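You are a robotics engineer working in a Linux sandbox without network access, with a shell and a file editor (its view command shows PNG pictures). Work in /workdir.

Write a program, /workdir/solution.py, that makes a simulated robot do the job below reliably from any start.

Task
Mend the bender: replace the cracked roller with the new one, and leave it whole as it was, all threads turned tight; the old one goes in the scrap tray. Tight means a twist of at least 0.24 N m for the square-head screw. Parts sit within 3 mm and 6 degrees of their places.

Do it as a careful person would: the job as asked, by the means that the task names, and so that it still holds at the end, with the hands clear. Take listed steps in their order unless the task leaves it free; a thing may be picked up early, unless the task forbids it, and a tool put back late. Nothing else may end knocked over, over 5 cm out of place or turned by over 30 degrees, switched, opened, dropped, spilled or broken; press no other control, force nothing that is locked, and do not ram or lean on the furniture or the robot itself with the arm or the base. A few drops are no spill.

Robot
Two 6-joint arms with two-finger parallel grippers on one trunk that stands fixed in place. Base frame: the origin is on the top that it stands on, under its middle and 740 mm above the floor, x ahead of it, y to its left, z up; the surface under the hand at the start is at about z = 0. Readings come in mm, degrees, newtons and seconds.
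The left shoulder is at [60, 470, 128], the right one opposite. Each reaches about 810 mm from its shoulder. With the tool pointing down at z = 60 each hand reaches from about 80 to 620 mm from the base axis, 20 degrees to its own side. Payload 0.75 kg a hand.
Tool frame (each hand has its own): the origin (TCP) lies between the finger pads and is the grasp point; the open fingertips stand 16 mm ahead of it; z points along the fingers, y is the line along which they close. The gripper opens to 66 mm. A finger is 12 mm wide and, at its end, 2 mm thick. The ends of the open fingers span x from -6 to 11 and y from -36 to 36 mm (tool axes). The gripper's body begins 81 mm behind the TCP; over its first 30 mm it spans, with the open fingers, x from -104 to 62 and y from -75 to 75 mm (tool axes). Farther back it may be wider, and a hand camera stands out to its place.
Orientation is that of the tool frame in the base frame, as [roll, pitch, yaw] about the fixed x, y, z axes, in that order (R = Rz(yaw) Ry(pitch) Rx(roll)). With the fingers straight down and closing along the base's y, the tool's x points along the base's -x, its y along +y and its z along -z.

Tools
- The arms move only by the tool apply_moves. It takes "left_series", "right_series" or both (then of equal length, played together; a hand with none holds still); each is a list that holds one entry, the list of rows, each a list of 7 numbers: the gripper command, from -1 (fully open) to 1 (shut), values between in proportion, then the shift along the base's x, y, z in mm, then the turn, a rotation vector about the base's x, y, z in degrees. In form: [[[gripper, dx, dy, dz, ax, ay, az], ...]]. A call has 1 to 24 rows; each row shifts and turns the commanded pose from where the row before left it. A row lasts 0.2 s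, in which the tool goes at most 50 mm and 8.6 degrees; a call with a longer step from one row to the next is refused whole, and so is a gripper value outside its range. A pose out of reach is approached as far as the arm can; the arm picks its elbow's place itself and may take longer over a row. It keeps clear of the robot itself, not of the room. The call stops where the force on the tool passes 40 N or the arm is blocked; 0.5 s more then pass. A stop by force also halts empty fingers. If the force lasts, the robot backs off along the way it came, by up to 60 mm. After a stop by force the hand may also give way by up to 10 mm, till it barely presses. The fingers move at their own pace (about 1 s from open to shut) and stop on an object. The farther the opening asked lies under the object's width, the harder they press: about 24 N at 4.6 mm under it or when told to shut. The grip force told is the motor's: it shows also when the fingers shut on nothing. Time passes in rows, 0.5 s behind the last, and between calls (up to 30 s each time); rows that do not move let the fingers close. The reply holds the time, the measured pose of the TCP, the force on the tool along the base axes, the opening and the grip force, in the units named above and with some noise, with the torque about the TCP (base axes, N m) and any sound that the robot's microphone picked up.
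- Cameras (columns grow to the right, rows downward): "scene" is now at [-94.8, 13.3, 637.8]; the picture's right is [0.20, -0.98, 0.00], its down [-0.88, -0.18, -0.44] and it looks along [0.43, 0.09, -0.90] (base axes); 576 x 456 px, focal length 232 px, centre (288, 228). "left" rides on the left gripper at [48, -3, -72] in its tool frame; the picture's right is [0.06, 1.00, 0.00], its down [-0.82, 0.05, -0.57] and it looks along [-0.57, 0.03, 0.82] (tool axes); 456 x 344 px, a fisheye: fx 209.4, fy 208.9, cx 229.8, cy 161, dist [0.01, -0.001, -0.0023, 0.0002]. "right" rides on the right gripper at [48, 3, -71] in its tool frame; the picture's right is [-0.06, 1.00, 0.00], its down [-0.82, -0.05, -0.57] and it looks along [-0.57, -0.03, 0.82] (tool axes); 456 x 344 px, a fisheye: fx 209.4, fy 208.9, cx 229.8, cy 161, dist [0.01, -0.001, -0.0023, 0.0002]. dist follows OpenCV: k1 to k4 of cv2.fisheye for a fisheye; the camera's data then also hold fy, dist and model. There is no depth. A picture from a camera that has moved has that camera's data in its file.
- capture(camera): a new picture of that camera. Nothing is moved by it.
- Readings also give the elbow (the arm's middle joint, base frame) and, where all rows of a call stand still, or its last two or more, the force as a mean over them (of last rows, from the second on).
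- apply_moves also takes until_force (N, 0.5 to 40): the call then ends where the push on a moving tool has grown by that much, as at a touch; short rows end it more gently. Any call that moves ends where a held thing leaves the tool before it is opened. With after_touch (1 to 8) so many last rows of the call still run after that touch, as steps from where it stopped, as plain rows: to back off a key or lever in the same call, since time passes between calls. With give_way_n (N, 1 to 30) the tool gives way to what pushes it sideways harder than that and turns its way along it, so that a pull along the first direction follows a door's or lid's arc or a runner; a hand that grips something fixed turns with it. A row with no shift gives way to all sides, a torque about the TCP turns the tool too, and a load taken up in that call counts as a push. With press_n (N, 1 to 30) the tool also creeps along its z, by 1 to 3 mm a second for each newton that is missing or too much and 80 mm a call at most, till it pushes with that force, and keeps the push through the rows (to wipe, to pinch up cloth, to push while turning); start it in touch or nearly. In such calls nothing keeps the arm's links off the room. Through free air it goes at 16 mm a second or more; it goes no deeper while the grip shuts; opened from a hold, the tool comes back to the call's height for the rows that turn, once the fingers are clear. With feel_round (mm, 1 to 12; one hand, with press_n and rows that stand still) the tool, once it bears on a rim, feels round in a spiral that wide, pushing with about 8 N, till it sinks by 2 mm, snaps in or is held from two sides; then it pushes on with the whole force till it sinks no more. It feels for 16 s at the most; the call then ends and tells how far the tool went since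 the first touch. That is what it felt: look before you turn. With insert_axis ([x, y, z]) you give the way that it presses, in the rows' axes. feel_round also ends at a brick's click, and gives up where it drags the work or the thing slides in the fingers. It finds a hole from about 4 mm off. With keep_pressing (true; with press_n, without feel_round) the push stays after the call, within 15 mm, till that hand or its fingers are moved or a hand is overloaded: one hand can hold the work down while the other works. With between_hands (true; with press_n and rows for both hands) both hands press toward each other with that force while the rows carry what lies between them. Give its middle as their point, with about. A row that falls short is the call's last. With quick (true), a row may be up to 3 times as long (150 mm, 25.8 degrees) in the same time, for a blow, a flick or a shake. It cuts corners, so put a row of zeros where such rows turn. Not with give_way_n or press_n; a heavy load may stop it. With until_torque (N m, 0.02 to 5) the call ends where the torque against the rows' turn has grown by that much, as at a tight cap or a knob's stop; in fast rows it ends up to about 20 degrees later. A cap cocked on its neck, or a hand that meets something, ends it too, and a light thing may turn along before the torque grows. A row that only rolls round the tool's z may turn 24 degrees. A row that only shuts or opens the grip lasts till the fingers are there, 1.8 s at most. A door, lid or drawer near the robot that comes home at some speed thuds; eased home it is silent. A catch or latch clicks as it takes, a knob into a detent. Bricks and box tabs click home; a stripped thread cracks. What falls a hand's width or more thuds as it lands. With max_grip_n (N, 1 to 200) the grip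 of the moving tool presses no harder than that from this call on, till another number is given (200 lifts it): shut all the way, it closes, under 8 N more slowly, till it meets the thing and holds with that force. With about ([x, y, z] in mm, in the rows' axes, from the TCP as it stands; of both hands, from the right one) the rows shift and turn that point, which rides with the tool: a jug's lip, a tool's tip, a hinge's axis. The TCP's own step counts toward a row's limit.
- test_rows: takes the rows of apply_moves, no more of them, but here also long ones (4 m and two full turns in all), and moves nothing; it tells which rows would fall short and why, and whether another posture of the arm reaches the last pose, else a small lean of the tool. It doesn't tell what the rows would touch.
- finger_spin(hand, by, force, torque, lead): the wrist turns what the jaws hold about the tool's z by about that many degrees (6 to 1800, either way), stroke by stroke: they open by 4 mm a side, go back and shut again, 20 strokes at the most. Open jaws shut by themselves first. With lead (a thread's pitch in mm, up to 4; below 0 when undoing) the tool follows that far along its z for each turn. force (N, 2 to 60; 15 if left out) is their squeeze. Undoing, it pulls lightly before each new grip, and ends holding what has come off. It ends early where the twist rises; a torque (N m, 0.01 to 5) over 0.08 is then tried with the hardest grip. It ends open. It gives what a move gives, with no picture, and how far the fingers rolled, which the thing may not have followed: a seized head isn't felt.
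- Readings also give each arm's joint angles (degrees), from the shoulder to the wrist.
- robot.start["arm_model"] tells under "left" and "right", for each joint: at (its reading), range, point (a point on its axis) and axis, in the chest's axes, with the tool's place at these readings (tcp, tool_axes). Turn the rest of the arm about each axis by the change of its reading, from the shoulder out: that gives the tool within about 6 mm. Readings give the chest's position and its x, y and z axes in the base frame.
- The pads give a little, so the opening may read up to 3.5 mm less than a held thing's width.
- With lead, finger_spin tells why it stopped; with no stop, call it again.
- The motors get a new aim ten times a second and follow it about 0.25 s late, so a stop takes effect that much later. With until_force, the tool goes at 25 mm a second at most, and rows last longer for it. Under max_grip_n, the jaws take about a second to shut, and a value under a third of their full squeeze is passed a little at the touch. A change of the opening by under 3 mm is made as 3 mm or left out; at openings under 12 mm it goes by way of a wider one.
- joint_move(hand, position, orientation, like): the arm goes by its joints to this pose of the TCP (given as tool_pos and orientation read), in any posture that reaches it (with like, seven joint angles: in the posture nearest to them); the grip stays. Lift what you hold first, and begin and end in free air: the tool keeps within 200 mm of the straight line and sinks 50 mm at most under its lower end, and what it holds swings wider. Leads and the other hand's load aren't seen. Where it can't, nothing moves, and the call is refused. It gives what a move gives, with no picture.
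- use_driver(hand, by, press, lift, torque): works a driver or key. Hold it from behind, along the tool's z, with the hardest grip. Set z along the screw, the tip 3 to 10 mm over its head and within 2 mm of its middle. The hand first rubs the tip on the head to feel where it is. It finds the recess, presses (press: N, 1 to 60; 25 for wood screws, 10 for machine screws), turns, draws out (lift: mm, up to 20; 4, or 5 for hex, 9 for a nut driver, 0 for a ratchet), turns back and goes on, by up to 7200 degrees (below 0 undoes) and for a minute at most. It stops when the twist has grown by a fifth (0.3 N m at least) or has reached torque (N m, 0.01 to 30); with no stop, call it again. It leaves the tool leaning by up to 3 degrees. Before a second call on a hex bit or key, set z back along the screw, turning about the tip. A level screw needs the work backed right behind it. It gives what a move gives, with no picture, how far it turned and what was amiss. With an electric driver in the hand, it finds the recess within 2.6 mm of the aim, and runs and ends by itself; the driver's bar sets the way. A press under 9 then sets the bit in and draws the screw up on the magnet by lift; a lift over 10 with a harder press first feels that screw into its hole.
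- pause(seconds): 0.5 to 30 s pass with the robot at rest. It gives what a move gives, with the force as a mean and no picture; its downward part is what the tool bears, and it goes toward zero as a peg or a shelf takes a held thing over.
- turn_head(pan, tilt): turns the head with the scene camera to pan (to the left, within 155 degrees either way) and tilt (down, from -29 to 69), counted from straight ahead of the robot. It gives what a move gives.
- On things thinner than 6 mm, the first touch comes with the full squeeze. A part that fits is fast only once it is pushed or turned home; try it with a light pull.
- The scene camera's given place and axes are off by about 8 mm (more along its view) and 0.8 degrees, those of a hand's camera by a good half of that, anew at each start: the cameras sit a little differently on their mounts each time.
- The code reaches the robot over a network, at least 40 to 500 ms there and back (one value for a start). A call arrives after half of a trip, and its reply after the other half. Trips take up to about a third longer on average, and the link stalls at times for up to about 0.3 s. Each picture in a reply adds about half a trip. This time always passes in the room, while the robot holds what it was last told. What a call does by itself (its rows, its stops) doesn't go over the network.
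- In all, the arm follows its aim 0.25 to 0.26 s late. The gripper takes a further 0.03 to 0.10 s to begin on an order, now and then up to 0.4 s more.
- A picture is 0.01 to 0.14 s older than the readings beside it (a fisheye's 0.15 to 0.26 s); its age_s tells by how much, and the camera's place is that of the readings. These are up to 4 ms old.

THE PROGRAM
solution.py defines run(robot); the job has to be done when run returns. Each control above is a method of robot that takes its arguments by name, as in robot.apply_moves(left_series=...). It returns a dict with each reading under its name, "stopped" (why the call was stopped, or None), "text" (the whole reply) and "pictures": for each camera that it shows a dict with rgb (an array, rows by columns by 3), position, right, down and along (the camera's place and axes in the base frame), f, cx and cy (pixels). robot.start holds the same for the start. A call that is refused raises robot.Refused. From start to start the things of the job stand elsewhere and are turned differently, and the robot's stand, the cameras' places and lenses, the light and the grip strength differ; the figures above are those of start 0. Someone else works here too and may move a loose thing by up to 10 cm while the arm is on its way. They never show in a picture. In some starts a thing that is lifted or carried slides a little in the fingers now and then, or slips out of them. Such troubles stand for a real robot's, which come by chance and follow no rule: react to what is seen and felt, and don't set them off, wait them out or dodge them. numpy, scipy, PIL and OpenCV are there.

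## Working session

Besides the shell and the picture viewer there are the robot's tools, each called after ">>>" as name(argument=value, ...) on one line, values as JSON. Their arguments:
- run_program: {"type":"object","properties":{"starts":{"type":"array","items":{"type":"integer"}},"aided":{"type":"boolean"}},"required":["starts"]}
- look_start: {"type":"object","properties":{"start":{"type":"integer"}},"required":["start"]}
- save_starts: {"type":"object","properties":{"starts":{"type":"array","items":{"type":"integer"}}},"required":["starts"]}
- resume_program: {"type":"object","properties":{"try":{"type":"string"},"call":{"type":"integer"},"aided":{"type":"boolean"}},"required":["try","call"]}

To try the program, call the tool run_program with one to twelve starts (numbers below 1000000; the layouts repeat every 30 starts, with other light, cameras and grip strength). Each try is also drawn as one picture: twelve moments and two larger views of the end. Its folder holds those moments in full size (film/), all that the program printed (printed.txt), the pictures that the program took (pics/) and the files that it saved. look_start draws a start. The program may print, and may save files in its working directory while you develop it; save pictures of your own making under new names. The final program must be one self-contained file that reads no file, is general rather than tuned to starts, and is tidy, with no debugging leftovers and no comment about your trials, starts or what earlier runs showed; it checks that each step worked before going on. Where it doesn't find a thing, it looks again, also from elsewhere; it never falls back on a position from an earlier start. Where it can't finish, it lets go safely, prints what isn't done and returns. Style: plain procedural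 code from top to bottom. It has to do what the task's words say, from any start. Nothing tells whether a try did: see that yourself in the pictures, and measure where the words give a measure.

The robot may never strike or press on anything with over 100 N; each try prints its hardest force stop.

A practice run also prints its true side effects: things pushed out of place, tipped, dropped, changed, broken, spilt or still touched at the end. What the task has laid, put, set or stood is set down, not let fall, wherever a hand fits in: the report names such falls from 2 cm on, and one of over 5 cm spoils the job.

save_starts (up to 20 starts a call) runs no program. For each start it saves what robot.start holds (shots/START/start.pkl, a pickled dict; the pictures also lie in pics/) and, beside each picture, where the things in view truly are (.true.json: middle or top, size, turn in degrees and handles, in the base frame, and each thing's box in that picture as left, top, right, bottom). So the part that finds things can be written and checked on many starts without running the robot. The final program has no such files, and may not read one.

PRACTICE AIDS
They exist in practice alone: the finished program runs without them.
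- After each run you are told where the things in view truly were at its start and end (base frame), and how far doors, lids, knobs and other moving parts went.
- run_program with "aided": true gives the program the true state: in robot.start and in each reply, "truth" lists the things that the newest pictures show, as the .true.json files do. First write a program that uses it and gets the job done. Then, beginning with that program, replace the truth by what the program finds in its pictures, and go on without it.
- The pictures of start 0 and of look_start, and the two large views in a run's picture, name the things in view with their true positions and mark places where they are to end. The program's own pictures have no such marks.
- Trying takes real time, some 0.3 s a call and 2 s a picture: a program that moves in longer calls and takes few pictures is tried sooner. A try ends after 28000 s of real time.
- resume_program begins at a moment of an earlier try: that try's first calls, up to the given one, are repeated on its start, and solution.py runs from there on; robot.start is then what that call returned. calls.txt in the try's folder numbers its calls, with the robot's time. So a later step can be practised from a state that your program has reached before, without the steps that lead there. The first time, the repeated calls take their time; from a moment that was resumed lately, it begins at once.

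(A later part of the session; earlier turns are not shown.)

View /workdir/pics/leaf.png

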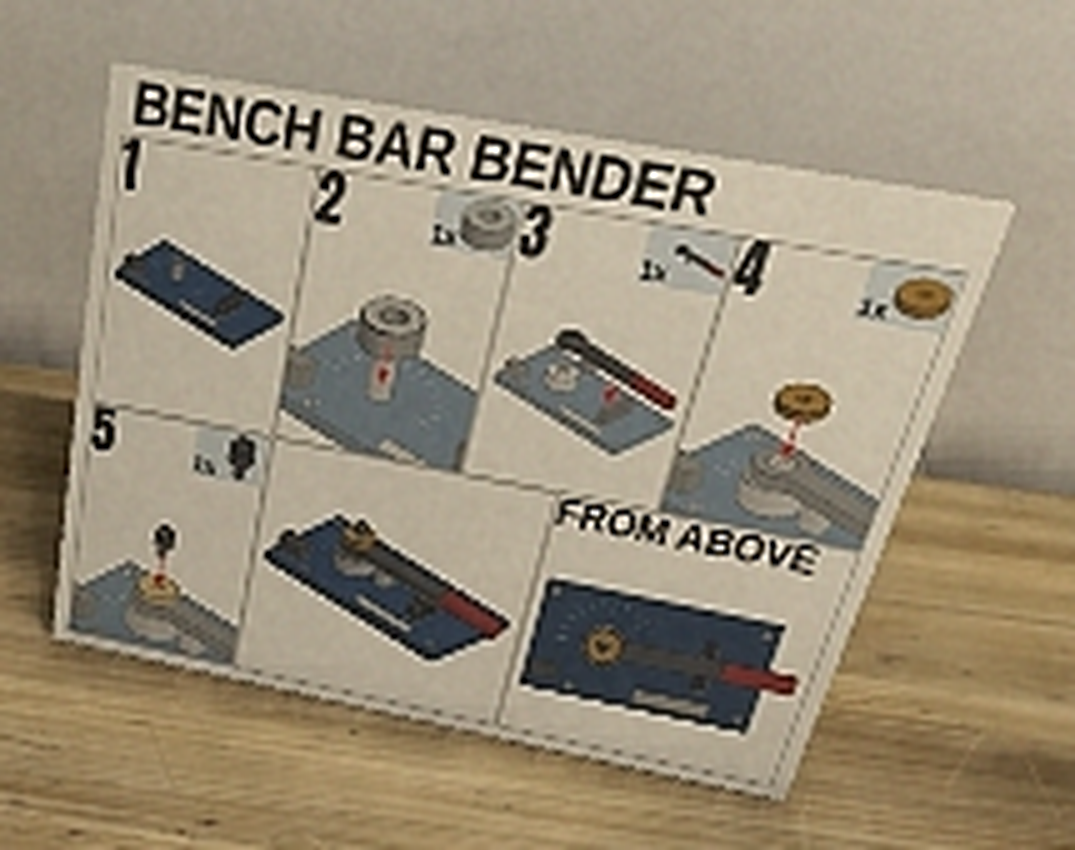

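View /workdir/pics/z1.png

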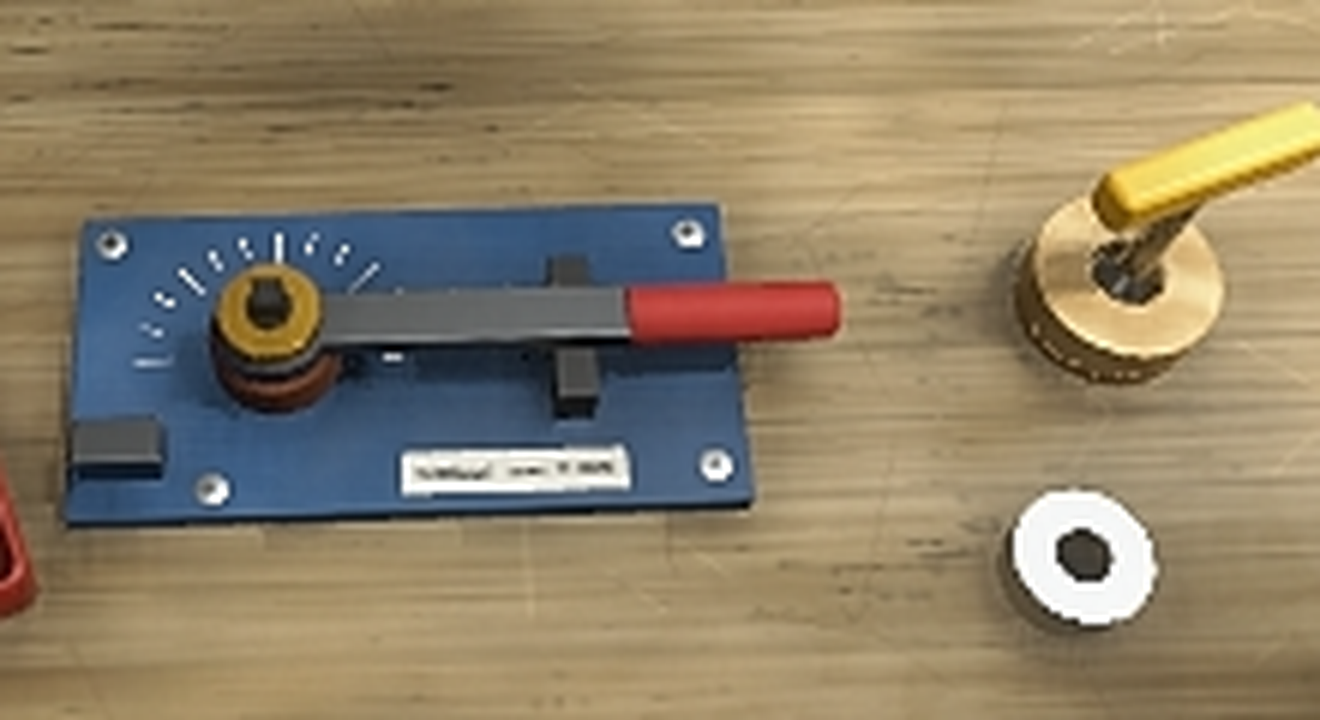

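View /workdir/pics/h0.png

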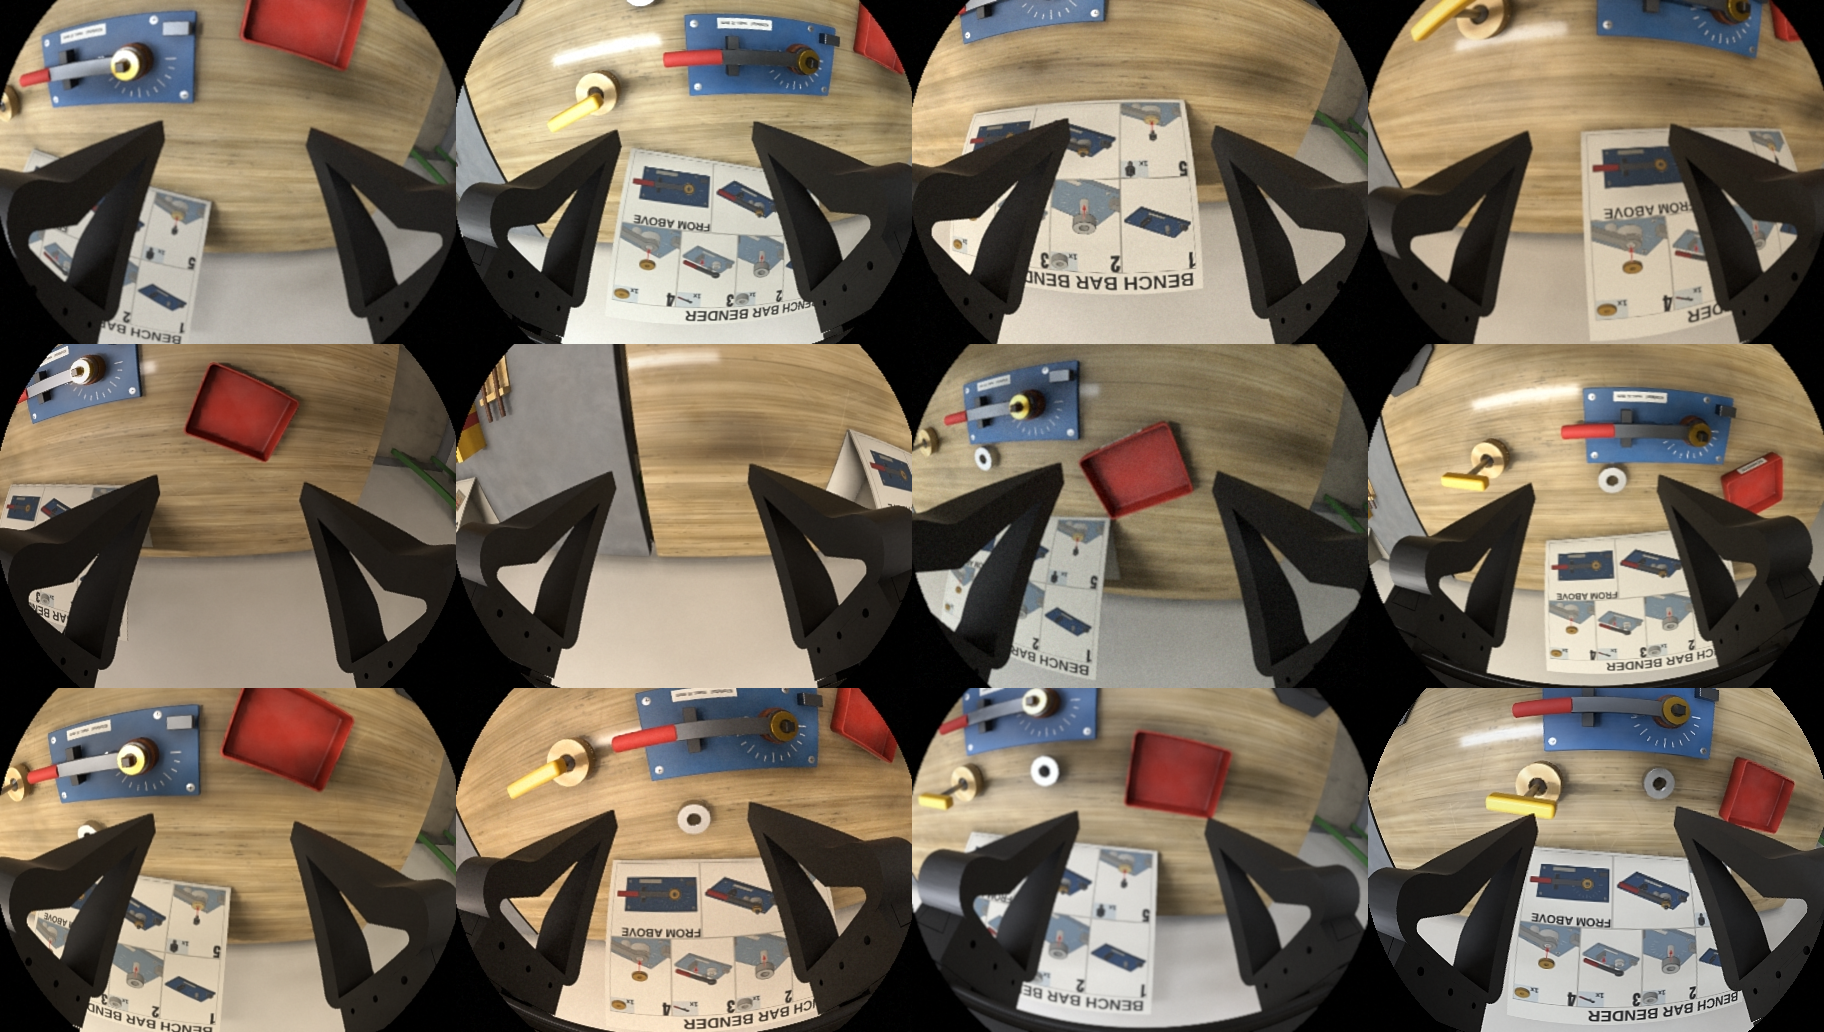

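```bash
cd /workdir; cat > solution.py <<'EOF'
import numpy as np, time, os, sys, pickle
from scipy.spatial.transform import Rotation as Rot

def pose(r, h):
    return np.array(r[h+'_tool_pos']), Rot.from_euler('xyz', r[h+'_orientation'], degrees=True)

def run(robot):
    print(os.getcwd(), os.listdir('.'), os.path.exists('/workdir'), [m for m in dir(robot) if not m.startswith('_')])
    r = robot.start
    print(r.get('truth'))
    t0 = time.time()
    def show(tag, r):
        print(tag, round(time.time()-t0,1), r['time_s'], r['left_tool_pos'], r['left_orientation'], r['left_ft_force'], r['left_ft_torque'], r['left_gripper_width'], r['stopped'], list(r.get('pictures',{})))
    def go(p, yaw, r, g=-1, pitch=0):
        p0, R0 = pose(r,'left')
        R1 = Rot.from_euler('xyz',[180,pitch,yaw],degrees=True)
        d = np.array(p)-p0; a=(R1*R0.inv()).as_rotvec(degrees=True)
        n = int(max(2,np.ceil(np.linalg.norm(d)/25),np.ceil(np.linalg.norm(a)/8)))
        rows=[[g,*(d/n),*(a/n)]]*n
        r = robot.apply_moves(left_series=[[list(map(float,x)) for x in rows]])
        show('go %s %s'%(p,yaw), r)
        return r
    r = robot.apply_moves(left_series=[[[-1,0,0,0,0,0,0]]])
    print(r['text']); print([k for k in r])
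    show('zero', r)
    r = robot.apply_moves(left_series=[[[-1,0,0,0,0,0,0]]]); show('zero', r)
    r = go([305,45,200],180,r)
    r = robot.pause(seconds=1); show('pause', r)
    c = robot.capture(camera='left'); print(c['text']); print([k for k in c])
    for p,y in [([305,45,140],180),([305,45,100],180),([305,0,100],180),([305,-50,100],180),([330,45,100],180),([305,45,100],135),([305,45,100],90),([305,0,100],90),([305,45,100],45),([305,45,100],0)]:
        r = go(p,y,r)
        c = robot.capture(camera='left')
    r = go([305,45,100],90,r)
    for g in (-0.5,0,0.5,1):
        r = robot.apply_moves(left_series=[[[g,0,0,0,0,0,0]]]); show('grip %s'%g, r)
        c = robot.capture(camera='left')
    r = go([305,45,200],90,r)
    print(robot.test_rows(right_series=[[[-1,0,200,-150,0,0,0]]]))
EOF
```

```text
(no output)
```

>>> run_program(starts=[0], aided=true)

```text
start 0: the program ran to its end; ended at 44 s after 36 calls; force stops 0; side effects: none; picture: runs/003_start0/film.png
truly, at the start (base frame, mm): new roller middle [196.0, -192.0, 11.0], turned 172.0 degrees; bending lever middle [305.0, -50.0, 32.0], turned -90.0 degrees; cover disc middle [305.0, 45.0, 51.0], turned -90.0 degrees; square-head screw middle [305.0, 45.0, 55.0], turned -90.0 degrees; cracked roller middle [305.0, 45.0, 23.0], turned -90.0 degrees; bender scrap top [226.0, 261.0, 4.0], turned -97.0 degrees; box key middle [345.0, -283.0, 63.0], turned -74.0 degrees; scrap tray middle [226.0, 261.0, 18.0], turned -97.0 degrees; key stand middle [345.0, -283.0, 14.0], turned -74.0 degrees; leaflet middle [609.0, -72.0, 133.0], turned -105.0 degrees
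truly, at the end (base frame, mm): new roller middle [196.0, -192.0, 11.0], turned 172.0 degrees; bending lever middle [305.0, -50.0, 32.0], turned -90.0 degrees; cover disc middle [305.0, 45.0, 51.0], turned -90.0 degrees; square-head screw middle [305.0, 45.0, 55.0], turned -90.0 degrees; cracked roller middle [305.0, 45.0, 23.0], turned -90.0 degrees; bender scrap top [226.0, 261.0, 4.0], turned -97.0 degrees; box key middle [345.0, -283.0, 63.0], turned -74.0 degrees; key stand middle [345.0, -283.0, 14.0], turned -74.0 degrees; scrap tray middle [226.0, 261.0, 18.0], turned -97.0 degrees; leaflet middle [609.0, -72.0, 133.0], turned -105.0 degrees
.3, 46.0, 97.7] [180.0, 2.3, 0.2] [0.9, -0.9, -2.9] [-0.09, -0.05, 0.01] 66.1 None []
go [305, 45, 100] 90 43.3 33.8 [306.4, 45.9, 113.1] [178.2, -2.5, 89.3] [-1.3, 3.2, -1.5] [-0.09, -0.04, 0.01] 66.1 None []
grip -0.5 44.8 35.1 [306.3, 45.3, 114.7] [178.1, -2.5, 89.3] [-3.0, 5.9, -1.3] [-0.14, -0.04, -0.01] 49.9 None []
grip 0 47.4 37.1 [306.8, 45.0, 115.8] [178.0, -2.5, 89.3] [-3.1, 4.6, -1.3] [-0.14, -0.04, -0.01] 33.1 None []
grip 0.5 50.0 39.0 [306.1, 44.3, 115.9] [178.1, -2.4, 89.3] [-1.7, 2.9, -1.1] [-0.11, -0.08, -0.02] 17.1 None []
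grip 1 53.0 40.9 [306.5, 44.4, 115.9] [178.1, -2.4, 89.3] [-1.5, 1.3, 0.6] [0.02, 0.03, 0.0] 0.0 None []
go [305, 45, 200] 90 55.8 43.3 [305.9, 43.2, 189.0] [-179.6, -1.3, 90.1] [-0.4, 1.9, -2.8] [-0.09, -0.05, 0.03] 66.1 None []
{'stopped': None, 'text': 'right hand would fall short: row 1 (row 1: the arm would meet the other arm; short by 156.0 mm and 0.0 degrees; no clear posture reaches the last pose from here)', 'right hand would fall short': 'row 1 (row 1: the arm would meet the other arm; short by 156.0 mm and 0.0 degrees; no clear posture reaches the last pose from here)', 'truth': [{'name': 'new roller', 'centre': [196.0, -192.0, 11.0], 'size': [50.0, 50.0, 22.0], 'yaw': 172.0, 'tilt': 0, 'foot_top_z': [0.0, 22.0]}, {'name': 'bending lever', 'centre': [305.0, -50.0, 32.0], 'size': [235.0, 44.0, 38.0], 'yaw': -90.0, 'tilt': 0, 'foot_top_z': [13.0, 51.0]}, {'name': 'cover disc', 'centre': [305.0, 45.0, 51.0], 'size': [38.0, 38.0, 8.0], 'yaw': -90.0, 'tilt': 0, 'foot_top_z': [47.0, 55.0]}, {'name': 'square-head screw', 'centre': [305.0, 45.0, 55.0], 'size': [18.0, 18.0, 29.0], 'yaw': -90.0, 'tilt': 0, 'foot_top_z': [40.0, 69.0]}, {'name': 'cracked roller', 'centre': [305.0, 45.0, 23.0], 'size': [50.0, 50.0, 22.0], 'yaw': -90.0, 'tilt': 0, 'foot_top_z': [12.0, 34.0]}, {'name': 'bender scrap', 'top': [226.0, 261.0, 4.0], 'size': [144.0, 114.0], 'yaw': -97.0}, {'name': 'box key', 'centre': [345.0, -283.0, 63.0], 'size': [85.0, 24.0, 110.0], 'yaw': -74.0, 'tilt': 0, 'foot_top_z': [8.0, 118.0]}, {'name': 'key stand', 'centre': [345.0, -283.0, 14.0], 'size': [72.0, 72.0, 28.0], 'yaw': -74.0, 'tilt': 0, 'foot_top_z': [0.0, 28.0]}, {'name': 'scrap tray', 'centre': [226.0, 261.0, 18.0], 'size': [150.0, 120.0, 35.0], 'yaw': -97.0, 'tilt': 0, 'foot_top_z': [0.0, 35.0]}, {'name':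 'leaflet', 'centre': [609.0, -72.0, 133.0], 'size': [420.0, 193.0, 265.0], 'yaw': -105.0, 'tilt': 0, 'foot_top_z': [0.0, 265.0]}], 'pictures': {}}
```

```bash
cd /workdir; ls runs/003_start0 runs/003_start0/pics | head -70; cut -c1-330 runs/003_start0/printed.txt | head -90; head -12 runs/003_start0/calls.txt | cut -c1-200
```

```text
runs/003_start0:
calls.txt
film
film.png
pics
printed.txt
solution.py

runs/003_start0/pics:
000_left.json
000_left.png
000_right.json
000_right.png
000_scene.json
000_scene.png
006_left.json
006_left.png
008_left.json
008_left.png
010_left.json
010_left.png
013_left.json
013_left.png
015_left.json
015_left.png
017_left.json
017_left.png
020_left.json
020_left.png
023_left.json
023_left.png
025_left.json
025_left.png
027_left.json
027_left.png
030_left.json
030_left.png
034_left.json
034_left.png
036_left.json
036_left.png
039_left.json
039_left.png
041_left.json
041_left.png
/workdir/runs/003_start0 ['.link', 'solution.py', 'printed.txt', 'pics'] True ['Refused', 'start']
[{'name': 'new roller', 'centre': [196.0, -192.0, 11.0], 'size': [50.0, 50.0, 22.0], 'yaw': 172.0, 'tilt': 0, 'foot_top_z': [0.0, 22.0]}, {'name': 'bending lever', 'centre': [305.0, -50.0, 32.0], 'size': [235.0, 44.0, 38.0], 'yaw': -90.0, 'tilt': 0, 'foot_top_z': [13.0, 51.0]}, {'name': 'cover disc', 'centre': [305.0, 45.0, 51.0
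time_s: 0.9
left_tool_pos: [312.0, 167.4, 228.2]
left_orientation: [179.5, -0.5, 180.0]
left_ft_force: [0.0, -0.4, 0.1]
left_mean force: [0.1, -0.23, 0.08]
left_ft_torque: [0.04, -0.02, 0.0]
left_gripper_width: 66.1
left_gripper_force: 0.1
left_joint angles: [50.2, 7.2, 0.0, 81.0, 0.1, 92.6, 50.1]
left_elbow: [122.1, 396.0, 417.9]
right_tool_pos: [323.2, -144.2, 262.5]
right_orientation: [-179.6, -0.3, 180.0]
right_ft_force: [2.1, 3.9, 3.3]
right_mean force: [2.06, 2.95, 2.75]
right_ft_torque: [-0.16, 0.09, 0.0]
right_gripper_width: 66.1
right_gripper_force: 0.0
right_joint angles: [51.1, 13.1, 0.0, 66.3, 0.0, 101.2, 51.0]
right_elbow: [139.1, -371.9, 407.1]
left joints allow a turn about the tool's z of: [220.0, -120.0]
chest position: [0.2, -0.1, 128.0]
chest axes: [[1.0, 0.0, 0.0], [0.0, 1.0, 0.0], [0.0, 0.0, 1.0]]
head pan, tilt: [11.5, 63.9]
['stopped', 'text', 'time_s', 'left_tool_pos', 'left_orientation', 'left_ft_force', 'left_mean force', 'left_ft_torque', 'left_gripper_width', 'left_gripper_force', 'left_joint angles', 'left_elbow', 'right_tool_pos', 'right_orientation', 'right_ft_force', 'right_mean force', 'right_ft_torque', 'right_gripper_width', 'right_grip
zero 0.9 0.9 [312.0, 167.4, 228.2] [179.5, -0.5, 180.0] [0.0, -0.4, 0.1] [0.04, -0.02, 0.0] 66.1 None []
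zero 1.8 2.1 [312.0, 167.4, 228.2] [179.5, -0.5, 180.0] [-1.2, 0.6, 0.0] [0.03, -0.03, -0.03] 66.1 None []
go [305, 45, 200] 180 3.7 4.2 [303.8, 48.6, 200.5] [-179.9, 0.1, 179.7] [-2.3, 6.0, -2.1] [-0.11, -0.05, -0.03] 66.1 None []
pause 5.1 6.1 [303.9, 47.8, 200.7] [-179.8, 0.1, 179.7] [-2.9, 5.8, -3.0] [-0.09, -0.02, -0.03] 66.1 None []
taken
['stopped', 'text', 'taken', 'truth', 'pictures']
go [305, 45, 140] 180 8.2 8.2 [306.0, 44.2, 144.7] [-179.8, 0.4, -179.8] [0.6, -1.5, 0.9] [0.04, 0.08, -0.01] 66.1 None []
go [305, 45, 100] 180 10.7 10.1 [305.7, 44.2, 99.3] [179.8, 0.1, -179.8] [1.6, -0.5, 2.6] [0.1, 0.06, -0.01] 66.1 None []
go [305, 0, 100] 180 13.5 12.1 [304.9, 3.3, 95.3] [179.7, -0.3, 179.7] [-2.4, 5.9, -0.9] [-0.04, -0.06, -0.01] 66.1 None []
go [305, -50, 100] 180 16.8 14.2 [304.0, -51.7, 100.2] [179.9, -0.1, -179.8] [-3.3, 8.0, -1.1] [-0.05, 0.0, -0.04] 66.1 None []
go [330, 45, 100] 180 20.3 16.8 [328.4, 43.5, 84.8] [178.7, -0.9, -179.7] [3.8, -7.1, -0.2] [0.04, 0.08, 0.03] 66.1 None []
go [305, 45, 100] 135 24.0 19.6 [307.1, 44.9, 101.7] [-178.5, -1.1, 135.1] [4.0, -6.3, -0.3] [0.05, 0.03, 0.01] 66.1 None []
go [305, 45, 100] 90 27.8 22.3 [304.3, 45.0, 100.4] [-178.1, 0.3, 90.0] [4.7, -5.7, 1.2] [0.08, 0.07, -0.03] 66.1 None []
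go [305, 0, 100] 90 30.9 24.2 [304.8, 1.7, 113.2] [179.6, 1.4, 89.6] [-3.0, 5.6, -2.3] [-0.06, -0.02, 0.01] 66.1 None []
go [305, 45, 100] 45 34.3 27.0 [303.7, 42.7, 85.7] [-178.3, 0.0, 45.2] [4.8, -7.1, -0.8] [0.09, 0.11, -0.03] 66.1 None []
go [305, 45, 100] 0 38.4 29.7 [304.3, 46.0, 97.7] [180.0, 2.3, 0.2] [0.9, -0.9, -2.9] [-0.09, -0.05, 0.01] 66.1 None []
go [305, 45, 100] 90 43.3 33.8 [306.4, 45.9, 113.1] [178.2, -2.5, 89.3] [-1.3, 3.2, -1.5] [-0.09, -0.04, 0.01] 66.1 None []
grip -0.5 44.8 35.1 [306.3, 45.3, 114.7] [178.1, -2.5, 89.3] [-3.0, 5.9, -1.3] [-0.14, -0.04, -0.01] 49.9 None []
grip 0 47.4 37.1 [306.8, 45.0, 115.8] [178.0, -2.5, 89.3] [-3.1, 4.6, -1.3] [-0.14, -0.04, -0.01] 33.1 None []
grip 0.5 50.0 39.0 [306.1, 44.3, 115.9] [178.1, -2.4, 89.3] [-1.7, 2.9, -1.1] [-0.11, -0.08, -0.02] 17.1 None []
grip 1 53.0 40.9 [306.5, 44.4, 115.9] [178.1, -2.4, 89.3] [-1.5, 1.3, 0.6] [0.02, 0.03, 0.0] 0.0 None []
go [305, 45, 200] 90 55.8 43.3 [305.9, 43.2, 189.0] [-179.6, -1.3, 90.1] [-0.4, 1.9, -2.8] [-0.09, -0.05, 0.03] 66.1 None []
{'stopped': None, 'text': 'right hand would fall short: row 1 (row 1: the arm would meet the other arm; short by 156.0 mm and 0.0 degrees; no clear posture reaches the last pose from here)', 'right hand would fall short': 'row 1 (row 1: the arm would meet the other arm; short by 156.0 mm and 0.0 degrees; no clear posture reaches
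1 0.9 s apply_moves
2 2.1 s apply_moves
3 4.2 s apply_moves
4 6.1 s pause
5 6.5 s capture
6 8.2 s apply_moves
7 8.7 s capture
8 10.1 s apply_moves
9 10.6 s capture
10 12.1 s apply_moves
11 12.5 s capture
12 14.2 s apply_moves
```

```bash
cd /workdir; mkdir -p dev; cat > dev/mont.py <<'EOF'
import sys,glob
from PIL import Image, ImageDraw
def mont(files,out,cols=4,scale=1.0,crop=None):
    ims=[Image.open(f).convert('RGB') for f in files]
    if crop: ims=[i.crop(crop) for i in ims]
    w,h=int(ims[0].width*scale),int(ims[0].height*scale)
    rows=(len(ims)+cols-1)//cols
    M=Image.new('RGB',(w*cols,h*rows))
    for n,(i,f) in enumerate(zip(ims,files)):
        i=i.resize((w,h),Image.LANCZOS); ImageDraw.Draw(i).text((3,3),f.split('/')[-1],fill=(255,0,255))
        M.paste(i,(w*(n%cols),h*(n//cols)))
    M.save(out)
if __name__=='__main__':
    out=sys.argv[1]; cols=int(sys.argv[2]); scale=float(sys.argv[3])
    crop=None if sys.argv[4]=='-' else tuple(map(int,sys.argv[4].split(',')))
    mont(sys.argv[5:],out,cols,scale,crop)
EOF
python3 dev/mont.py pics/a.png 4 1 - $(ls runs/003_start0/pics/0*_left.png | tail -15)
```

```text
(no output)
```

View /workdir/pics/a.png

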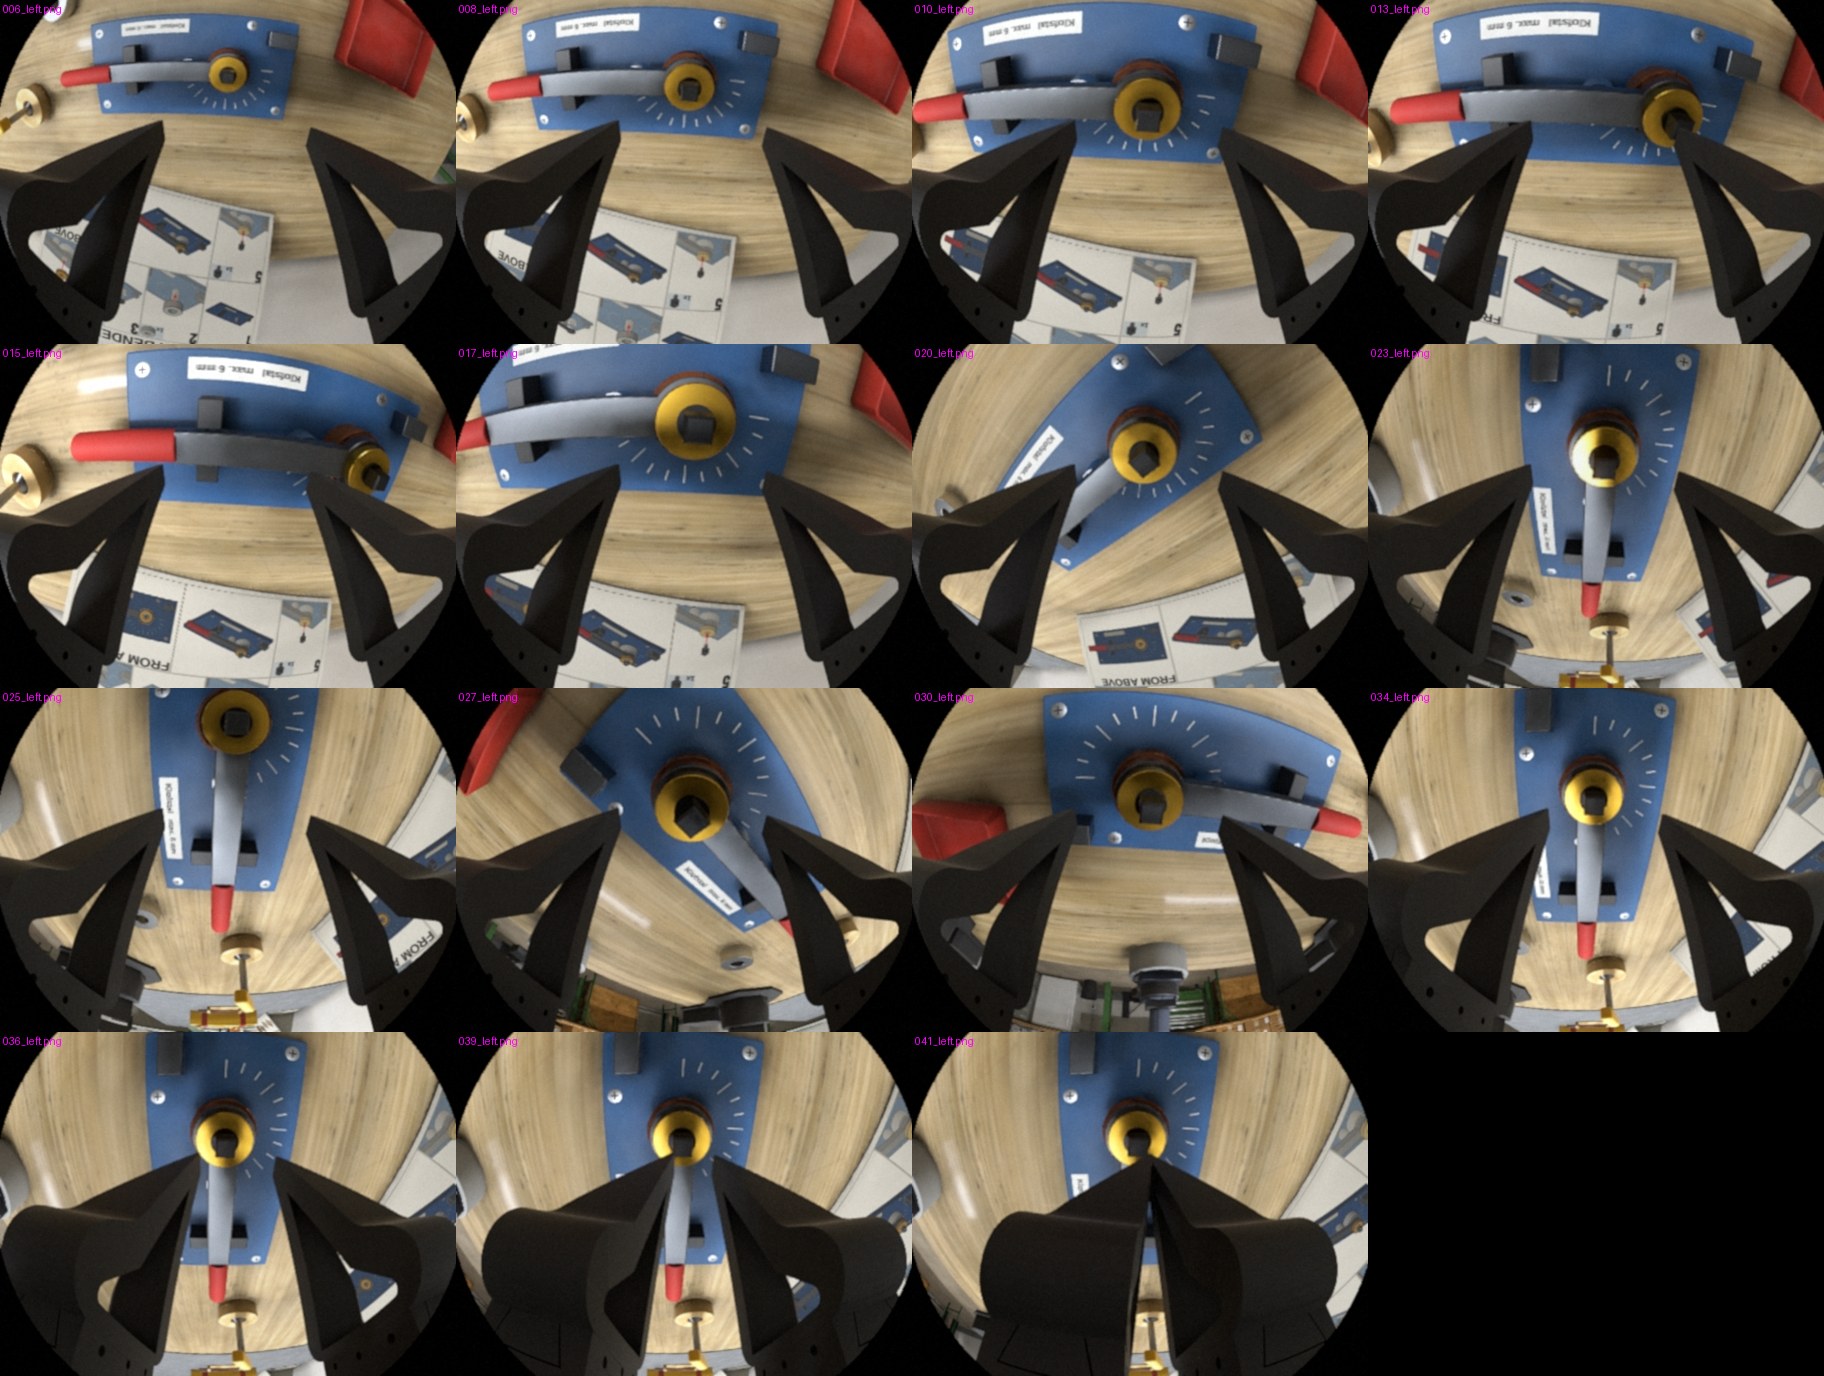

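```bash
cd /workdir; python3 dev/mont.py pics/a.png 1 4 0,0,456,180 runs/003_start0/pics/008_left.png runs/003_start0/pics/030_left.png; python3 - <<'EOF'
import pickle
for i in range(0,30,5):
    s=pickle.load(open(f'/workdir/shots/{i}/start.pkl','rb'))
    for c in ('left','right'):
        p=s['pictures'][c]
        from scipy.spatial.transform import Rotation as Rot
        import numpy as np
        R=Rot.from_euler('xyz',s[c+'_orientation'],degrees=True).as_matrix()
        print(i,c,p['f'],p['fy'],p['cx'],p['cy'],p['dist'],(R.T@(p['position']-s[c+'_tool_pos'])).round(1),(R.T@p['right']).round(3),(R.T@p['along']).round(3))
EOF
```

```text
0 left 209.4 208.9 229.8 161.0 [ 0.01   -0.001  -0.0023  0.0002] [ 47.3  -2.2 -72.3] [ 0.06   0.998 -0.001] [-0.573  0.036  0.819]
0 right 209.4 208.9 229.8 161.0 [ 0.01   -0.001  -0.0023  0.0002] [ 48.4   2.5 -71.1] [-0.06   0.998 -0.001] [-0.573 -0.034  0.819]
5 left 209.4 208.9 229.8 161.0 [ 0.01   -0.001  -0.0023  0.0002] [ 47.9  -2.5 -72.3] [ 0.061  0.998 -0.001] [-0.574  0.036  0.818]
5 right 209.4 208.9 229.8 161.0 [ 0.01   -0.001  -0.0023  0.0002] [ 48.1   2.2 -71.3] [-0.06   0.998 -0.001] [-0.574 -0.033  0.818]
10 left 209.4 208.9 229.8 161.0 [ 0.01   -0.001  -0.0023  0.0002] [ 47.   -2.8 -72.5] [ 0.06   0.998 -0.001] [-0.573  0.035  0.819]
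10 right 209.4 208.9 229.8 161.0 [ 0.01   -0.001  -0.0023  0.0002] [ 48.    3.6 -71.7] [-0.059  0.998 -0.   ] [-0.574 -0.034  0.818]
15 left 209.4 208.9 229.8 161.0 [ 0.01   -0.001  -0.0023  0.0002] [ 48.1  -2.7 -72.3] [0.061 0.998 0.   ] [-0.574  0.035  0.818]
15 right 209.4 208.9 229.8 161.0 [ 0.01   -0.001  -0.0023  0.0002] [ 47.5   2.1 -71.4] [-0.059  0.998 -0.001] [-0.574 -0.033  0.818]
20 left 209.4 208.9 229.8 161.0 [ 0.01   -0.001  -0.0023  0.0002] [ 47.6  -2.5 -72.5] [0.06  0.998 0.001] [-0.574  0.034  0.818]
20 right 209.4 208.9 229.8 161.0 [ 0.01   -0.001  -0.0023  0.0002] [ 48.4   2.6 -70.9] [-0.06   0.998  0.   ] [-0.574 -0.035  0.818]
25 left 209.4 208.9 229.8 161.0 [ 0.01   -0.001  -0.0023  0.0002] [ 48.1  -3.  -72.3] [ 0.059  0.998 -0.001] [-0.576  0.035  0.817]
25 right 209.4 208.9 229.8 161.0 [ 0.01   -0.001  -0.0023  0.0002] [ 47.1   2.4 -71.3] [-0.061  0.998 -0.001] [-0.575 -0.035  0.817]
```

View /workdir/pics/a.png

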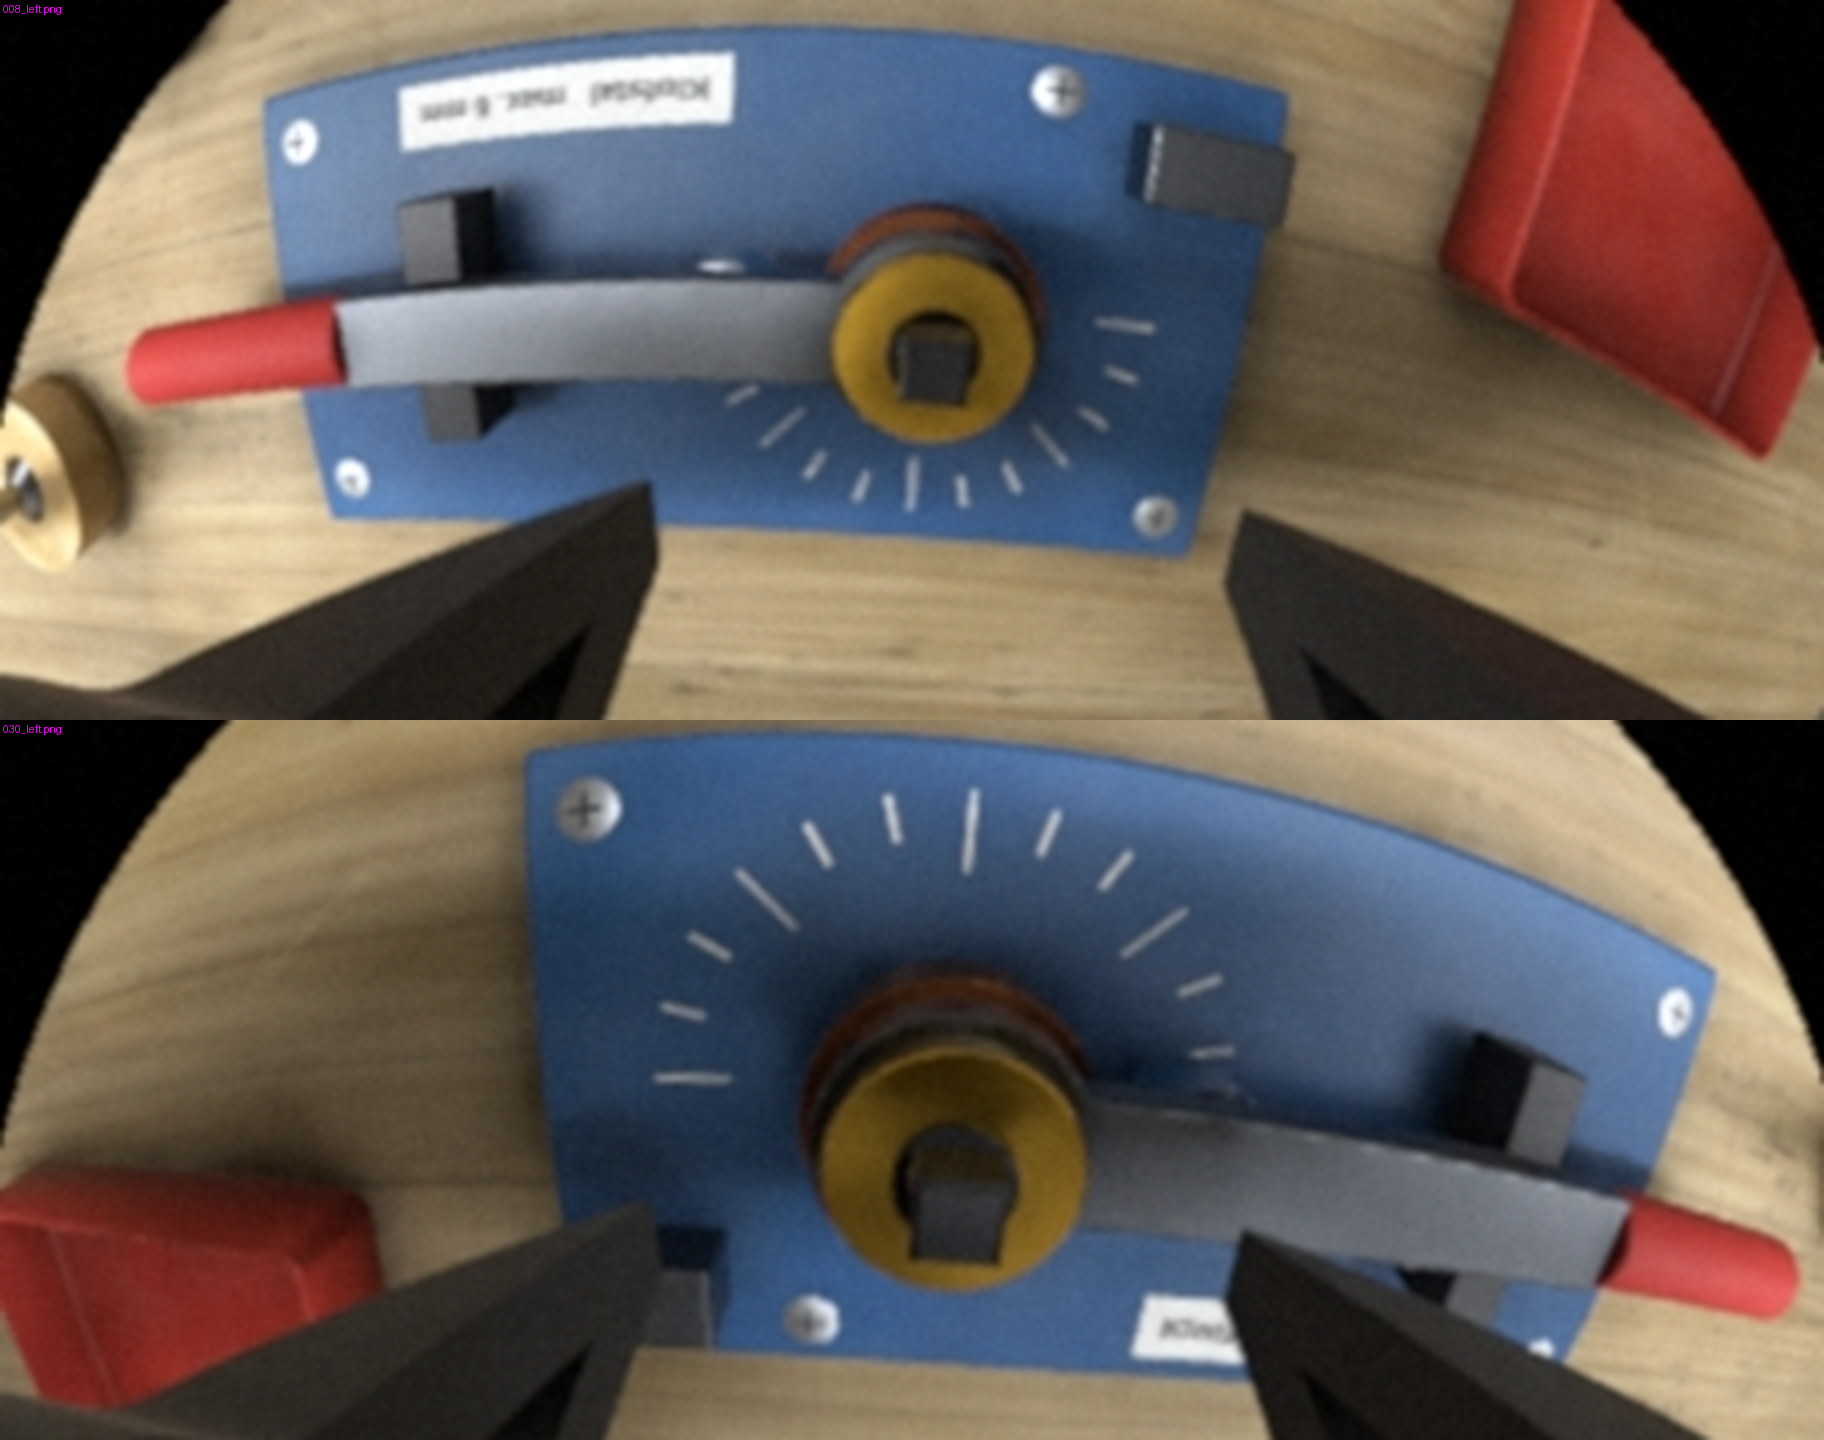

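```bash
cd /workdir; cat > dev/cam.py <<'EOF'
import numpy as np, json, cv2
from PIL import Image
from scipy.spatial.transform import Rotation as Rot
def load(path):
    p=json.load(open(path.replace('.png','.json'))); p['rgb']=np.array(Image.open(path).convert('RGB'))
    for k in ('position','right','down','along'): p[k]=np.array(p[k])
    return p
def camT(p):
    R=np.column_stack([p['right'],p['down'],p['along']]); u,_,v=np.linalg.svd(R)
    T=np.eye(4); T[:3,:3]=u@v; T[:3,3]=p['position']; return T
def proj(p,T,X):
    c=(np.asarray(X,float)-T[:3,3])@T[:3,:3]
    if p.get('model')!='fisheye':
        return np.stack([p['cx']+p['f']*c[...,0]/c[...,2],p['cy']+p['f']*c[...,1]/c[...,2]],-1)
    r=np.hypot(c[...,0],c[...,1])+1e-9; t=np.arctan2(r,c[...,2]); k=p['dist']; t2=t*t
    s=t*(1+t2*(k[0]+t2*(k[1]+t2*(k[2]+t2*k[3]))))/r
    return np.stack([p['cx']+p['f']*s*c[...,0],p['cy']+p['fy']*s*c[...,1]],-1)
def rays(p,T,uv):
    uv=np.asarray(uv,float)
    x=(uv[...,0]-p['cx'])/p['f']; y=(uv[...,1]-p['cy'])/p.get('fy',p['f'])
    if p.get('model')!='fisheye': d=np.stack([x,y,np.ones_like(x)],-1)
    else:
        r=np.hypot(x,y)+1e-9; t=r.copy(); k=p['dist']
        for _ in range(5):
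            t2=t*t; t=r/(1+t2*(k[0]+t2*(k[1]+t2*(k[2]+t2*k[3]))))
        d=np.stack([np.sin(t)*x/r,np.sin(t)*y/r,np.cos(t)],-1)
    return d@T[:3,:3].T
def onplane(p,T,uv,z):
    d=rays(p,T,uv); return T[:3,3]+d*((z-T[2,3])/d[...,2])[...,None]
def topview(p,T,x0,x1,y0,y1,z,res):
    xs=np.arange(x1,x0,-res); ys=np.arange(y1,y0,-res)
    X=np.stack([*np.meshgrid(xs,ys,indexing='ij'),np.full((len(xs),len(ys)),z)],-1)
    uv=proj(p,T,X).astype(np.float32)
    return cv2.remap(p['rgb'],uv[...,0],uv[...,1],cv2.INTER_CUBIC)
def pert(T,v):
    D=np.eye(4); D[:3,:3]=Rot.from_rotvec(v[3:]).as_matrix(); D[:3,3]=v[:3]; return T@D
EOF
cd dev; python3 - <<'EOF'
from cam import *
from scipy.optimize import least_squares
# hand-picked points (4x zoom coordinates) for a first guess of the model
A=load('../runs/003_start0/pics/008_left.png')
f=lambda x,y:((x+.5)/4-.5,(y+.5)/4-.5)
pts={'c1':(266,101),'c2':(1287,92),'c3':(1187,556),'c4':(333,517),'b1':(299,142),'b2':(1058,90),'b3':(1155,516),'b4':(352,479),'l1':(400,89),'l2':(735,53),'l3':(732,123),'l4':(403,152),'t0':(1125,326),'t3':(1049,445),'t6':(912,484),'t9':(782,427),'t1':(1121,376),'t5':(963,491)}
T=camT(A)
for k,v in pts.items(): print(k,(onplane(A,T,f(*v),12)-[305,45,0]).round(1))
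print('disc',[(onplane(A,T,f(*v),55)-[305,45,0]).round(1) for v in [(833,347),(1034,347),(934,252),(934,442)]])
EOF
```

```text
c1 [ -72.5 -183.7   12. ]
c2 [-69.2  82.1  12. ]
c3 [61.1 79.9 12. ]
c4 [  59.5 -185.3   12. ]
b1 [ -57.9 -172.    12. ]
b2 [-59.1  26.9  12. ]
b3 [49.3 67.6 12. ]
b4 [  46.2 -172.9   12. ]
l1 [ -65.9 -136.2   12. ]
l2 [-64.5 -46.8  12. ]
l3 [-47.3 -47.1  12. ]
l4 [ -48.6 -136.3   12. ]
t0 [-2.9 50.  12. ]
t3 [31.2 35.  12. ]
t6 [45.1 -0.  12. ]
t9 [ 30.5 -34.6  12. ]
t1 [10.4 51.  12. ]
t5 [46.3 13.7 12. ]
disc [array([ -3.3, -17.8,  55. ]), array([-5.9, 21.4, 55. ]), array([-23.3,   0.6,  55. ]), array([15.9,  3.3, 55. ])]
```

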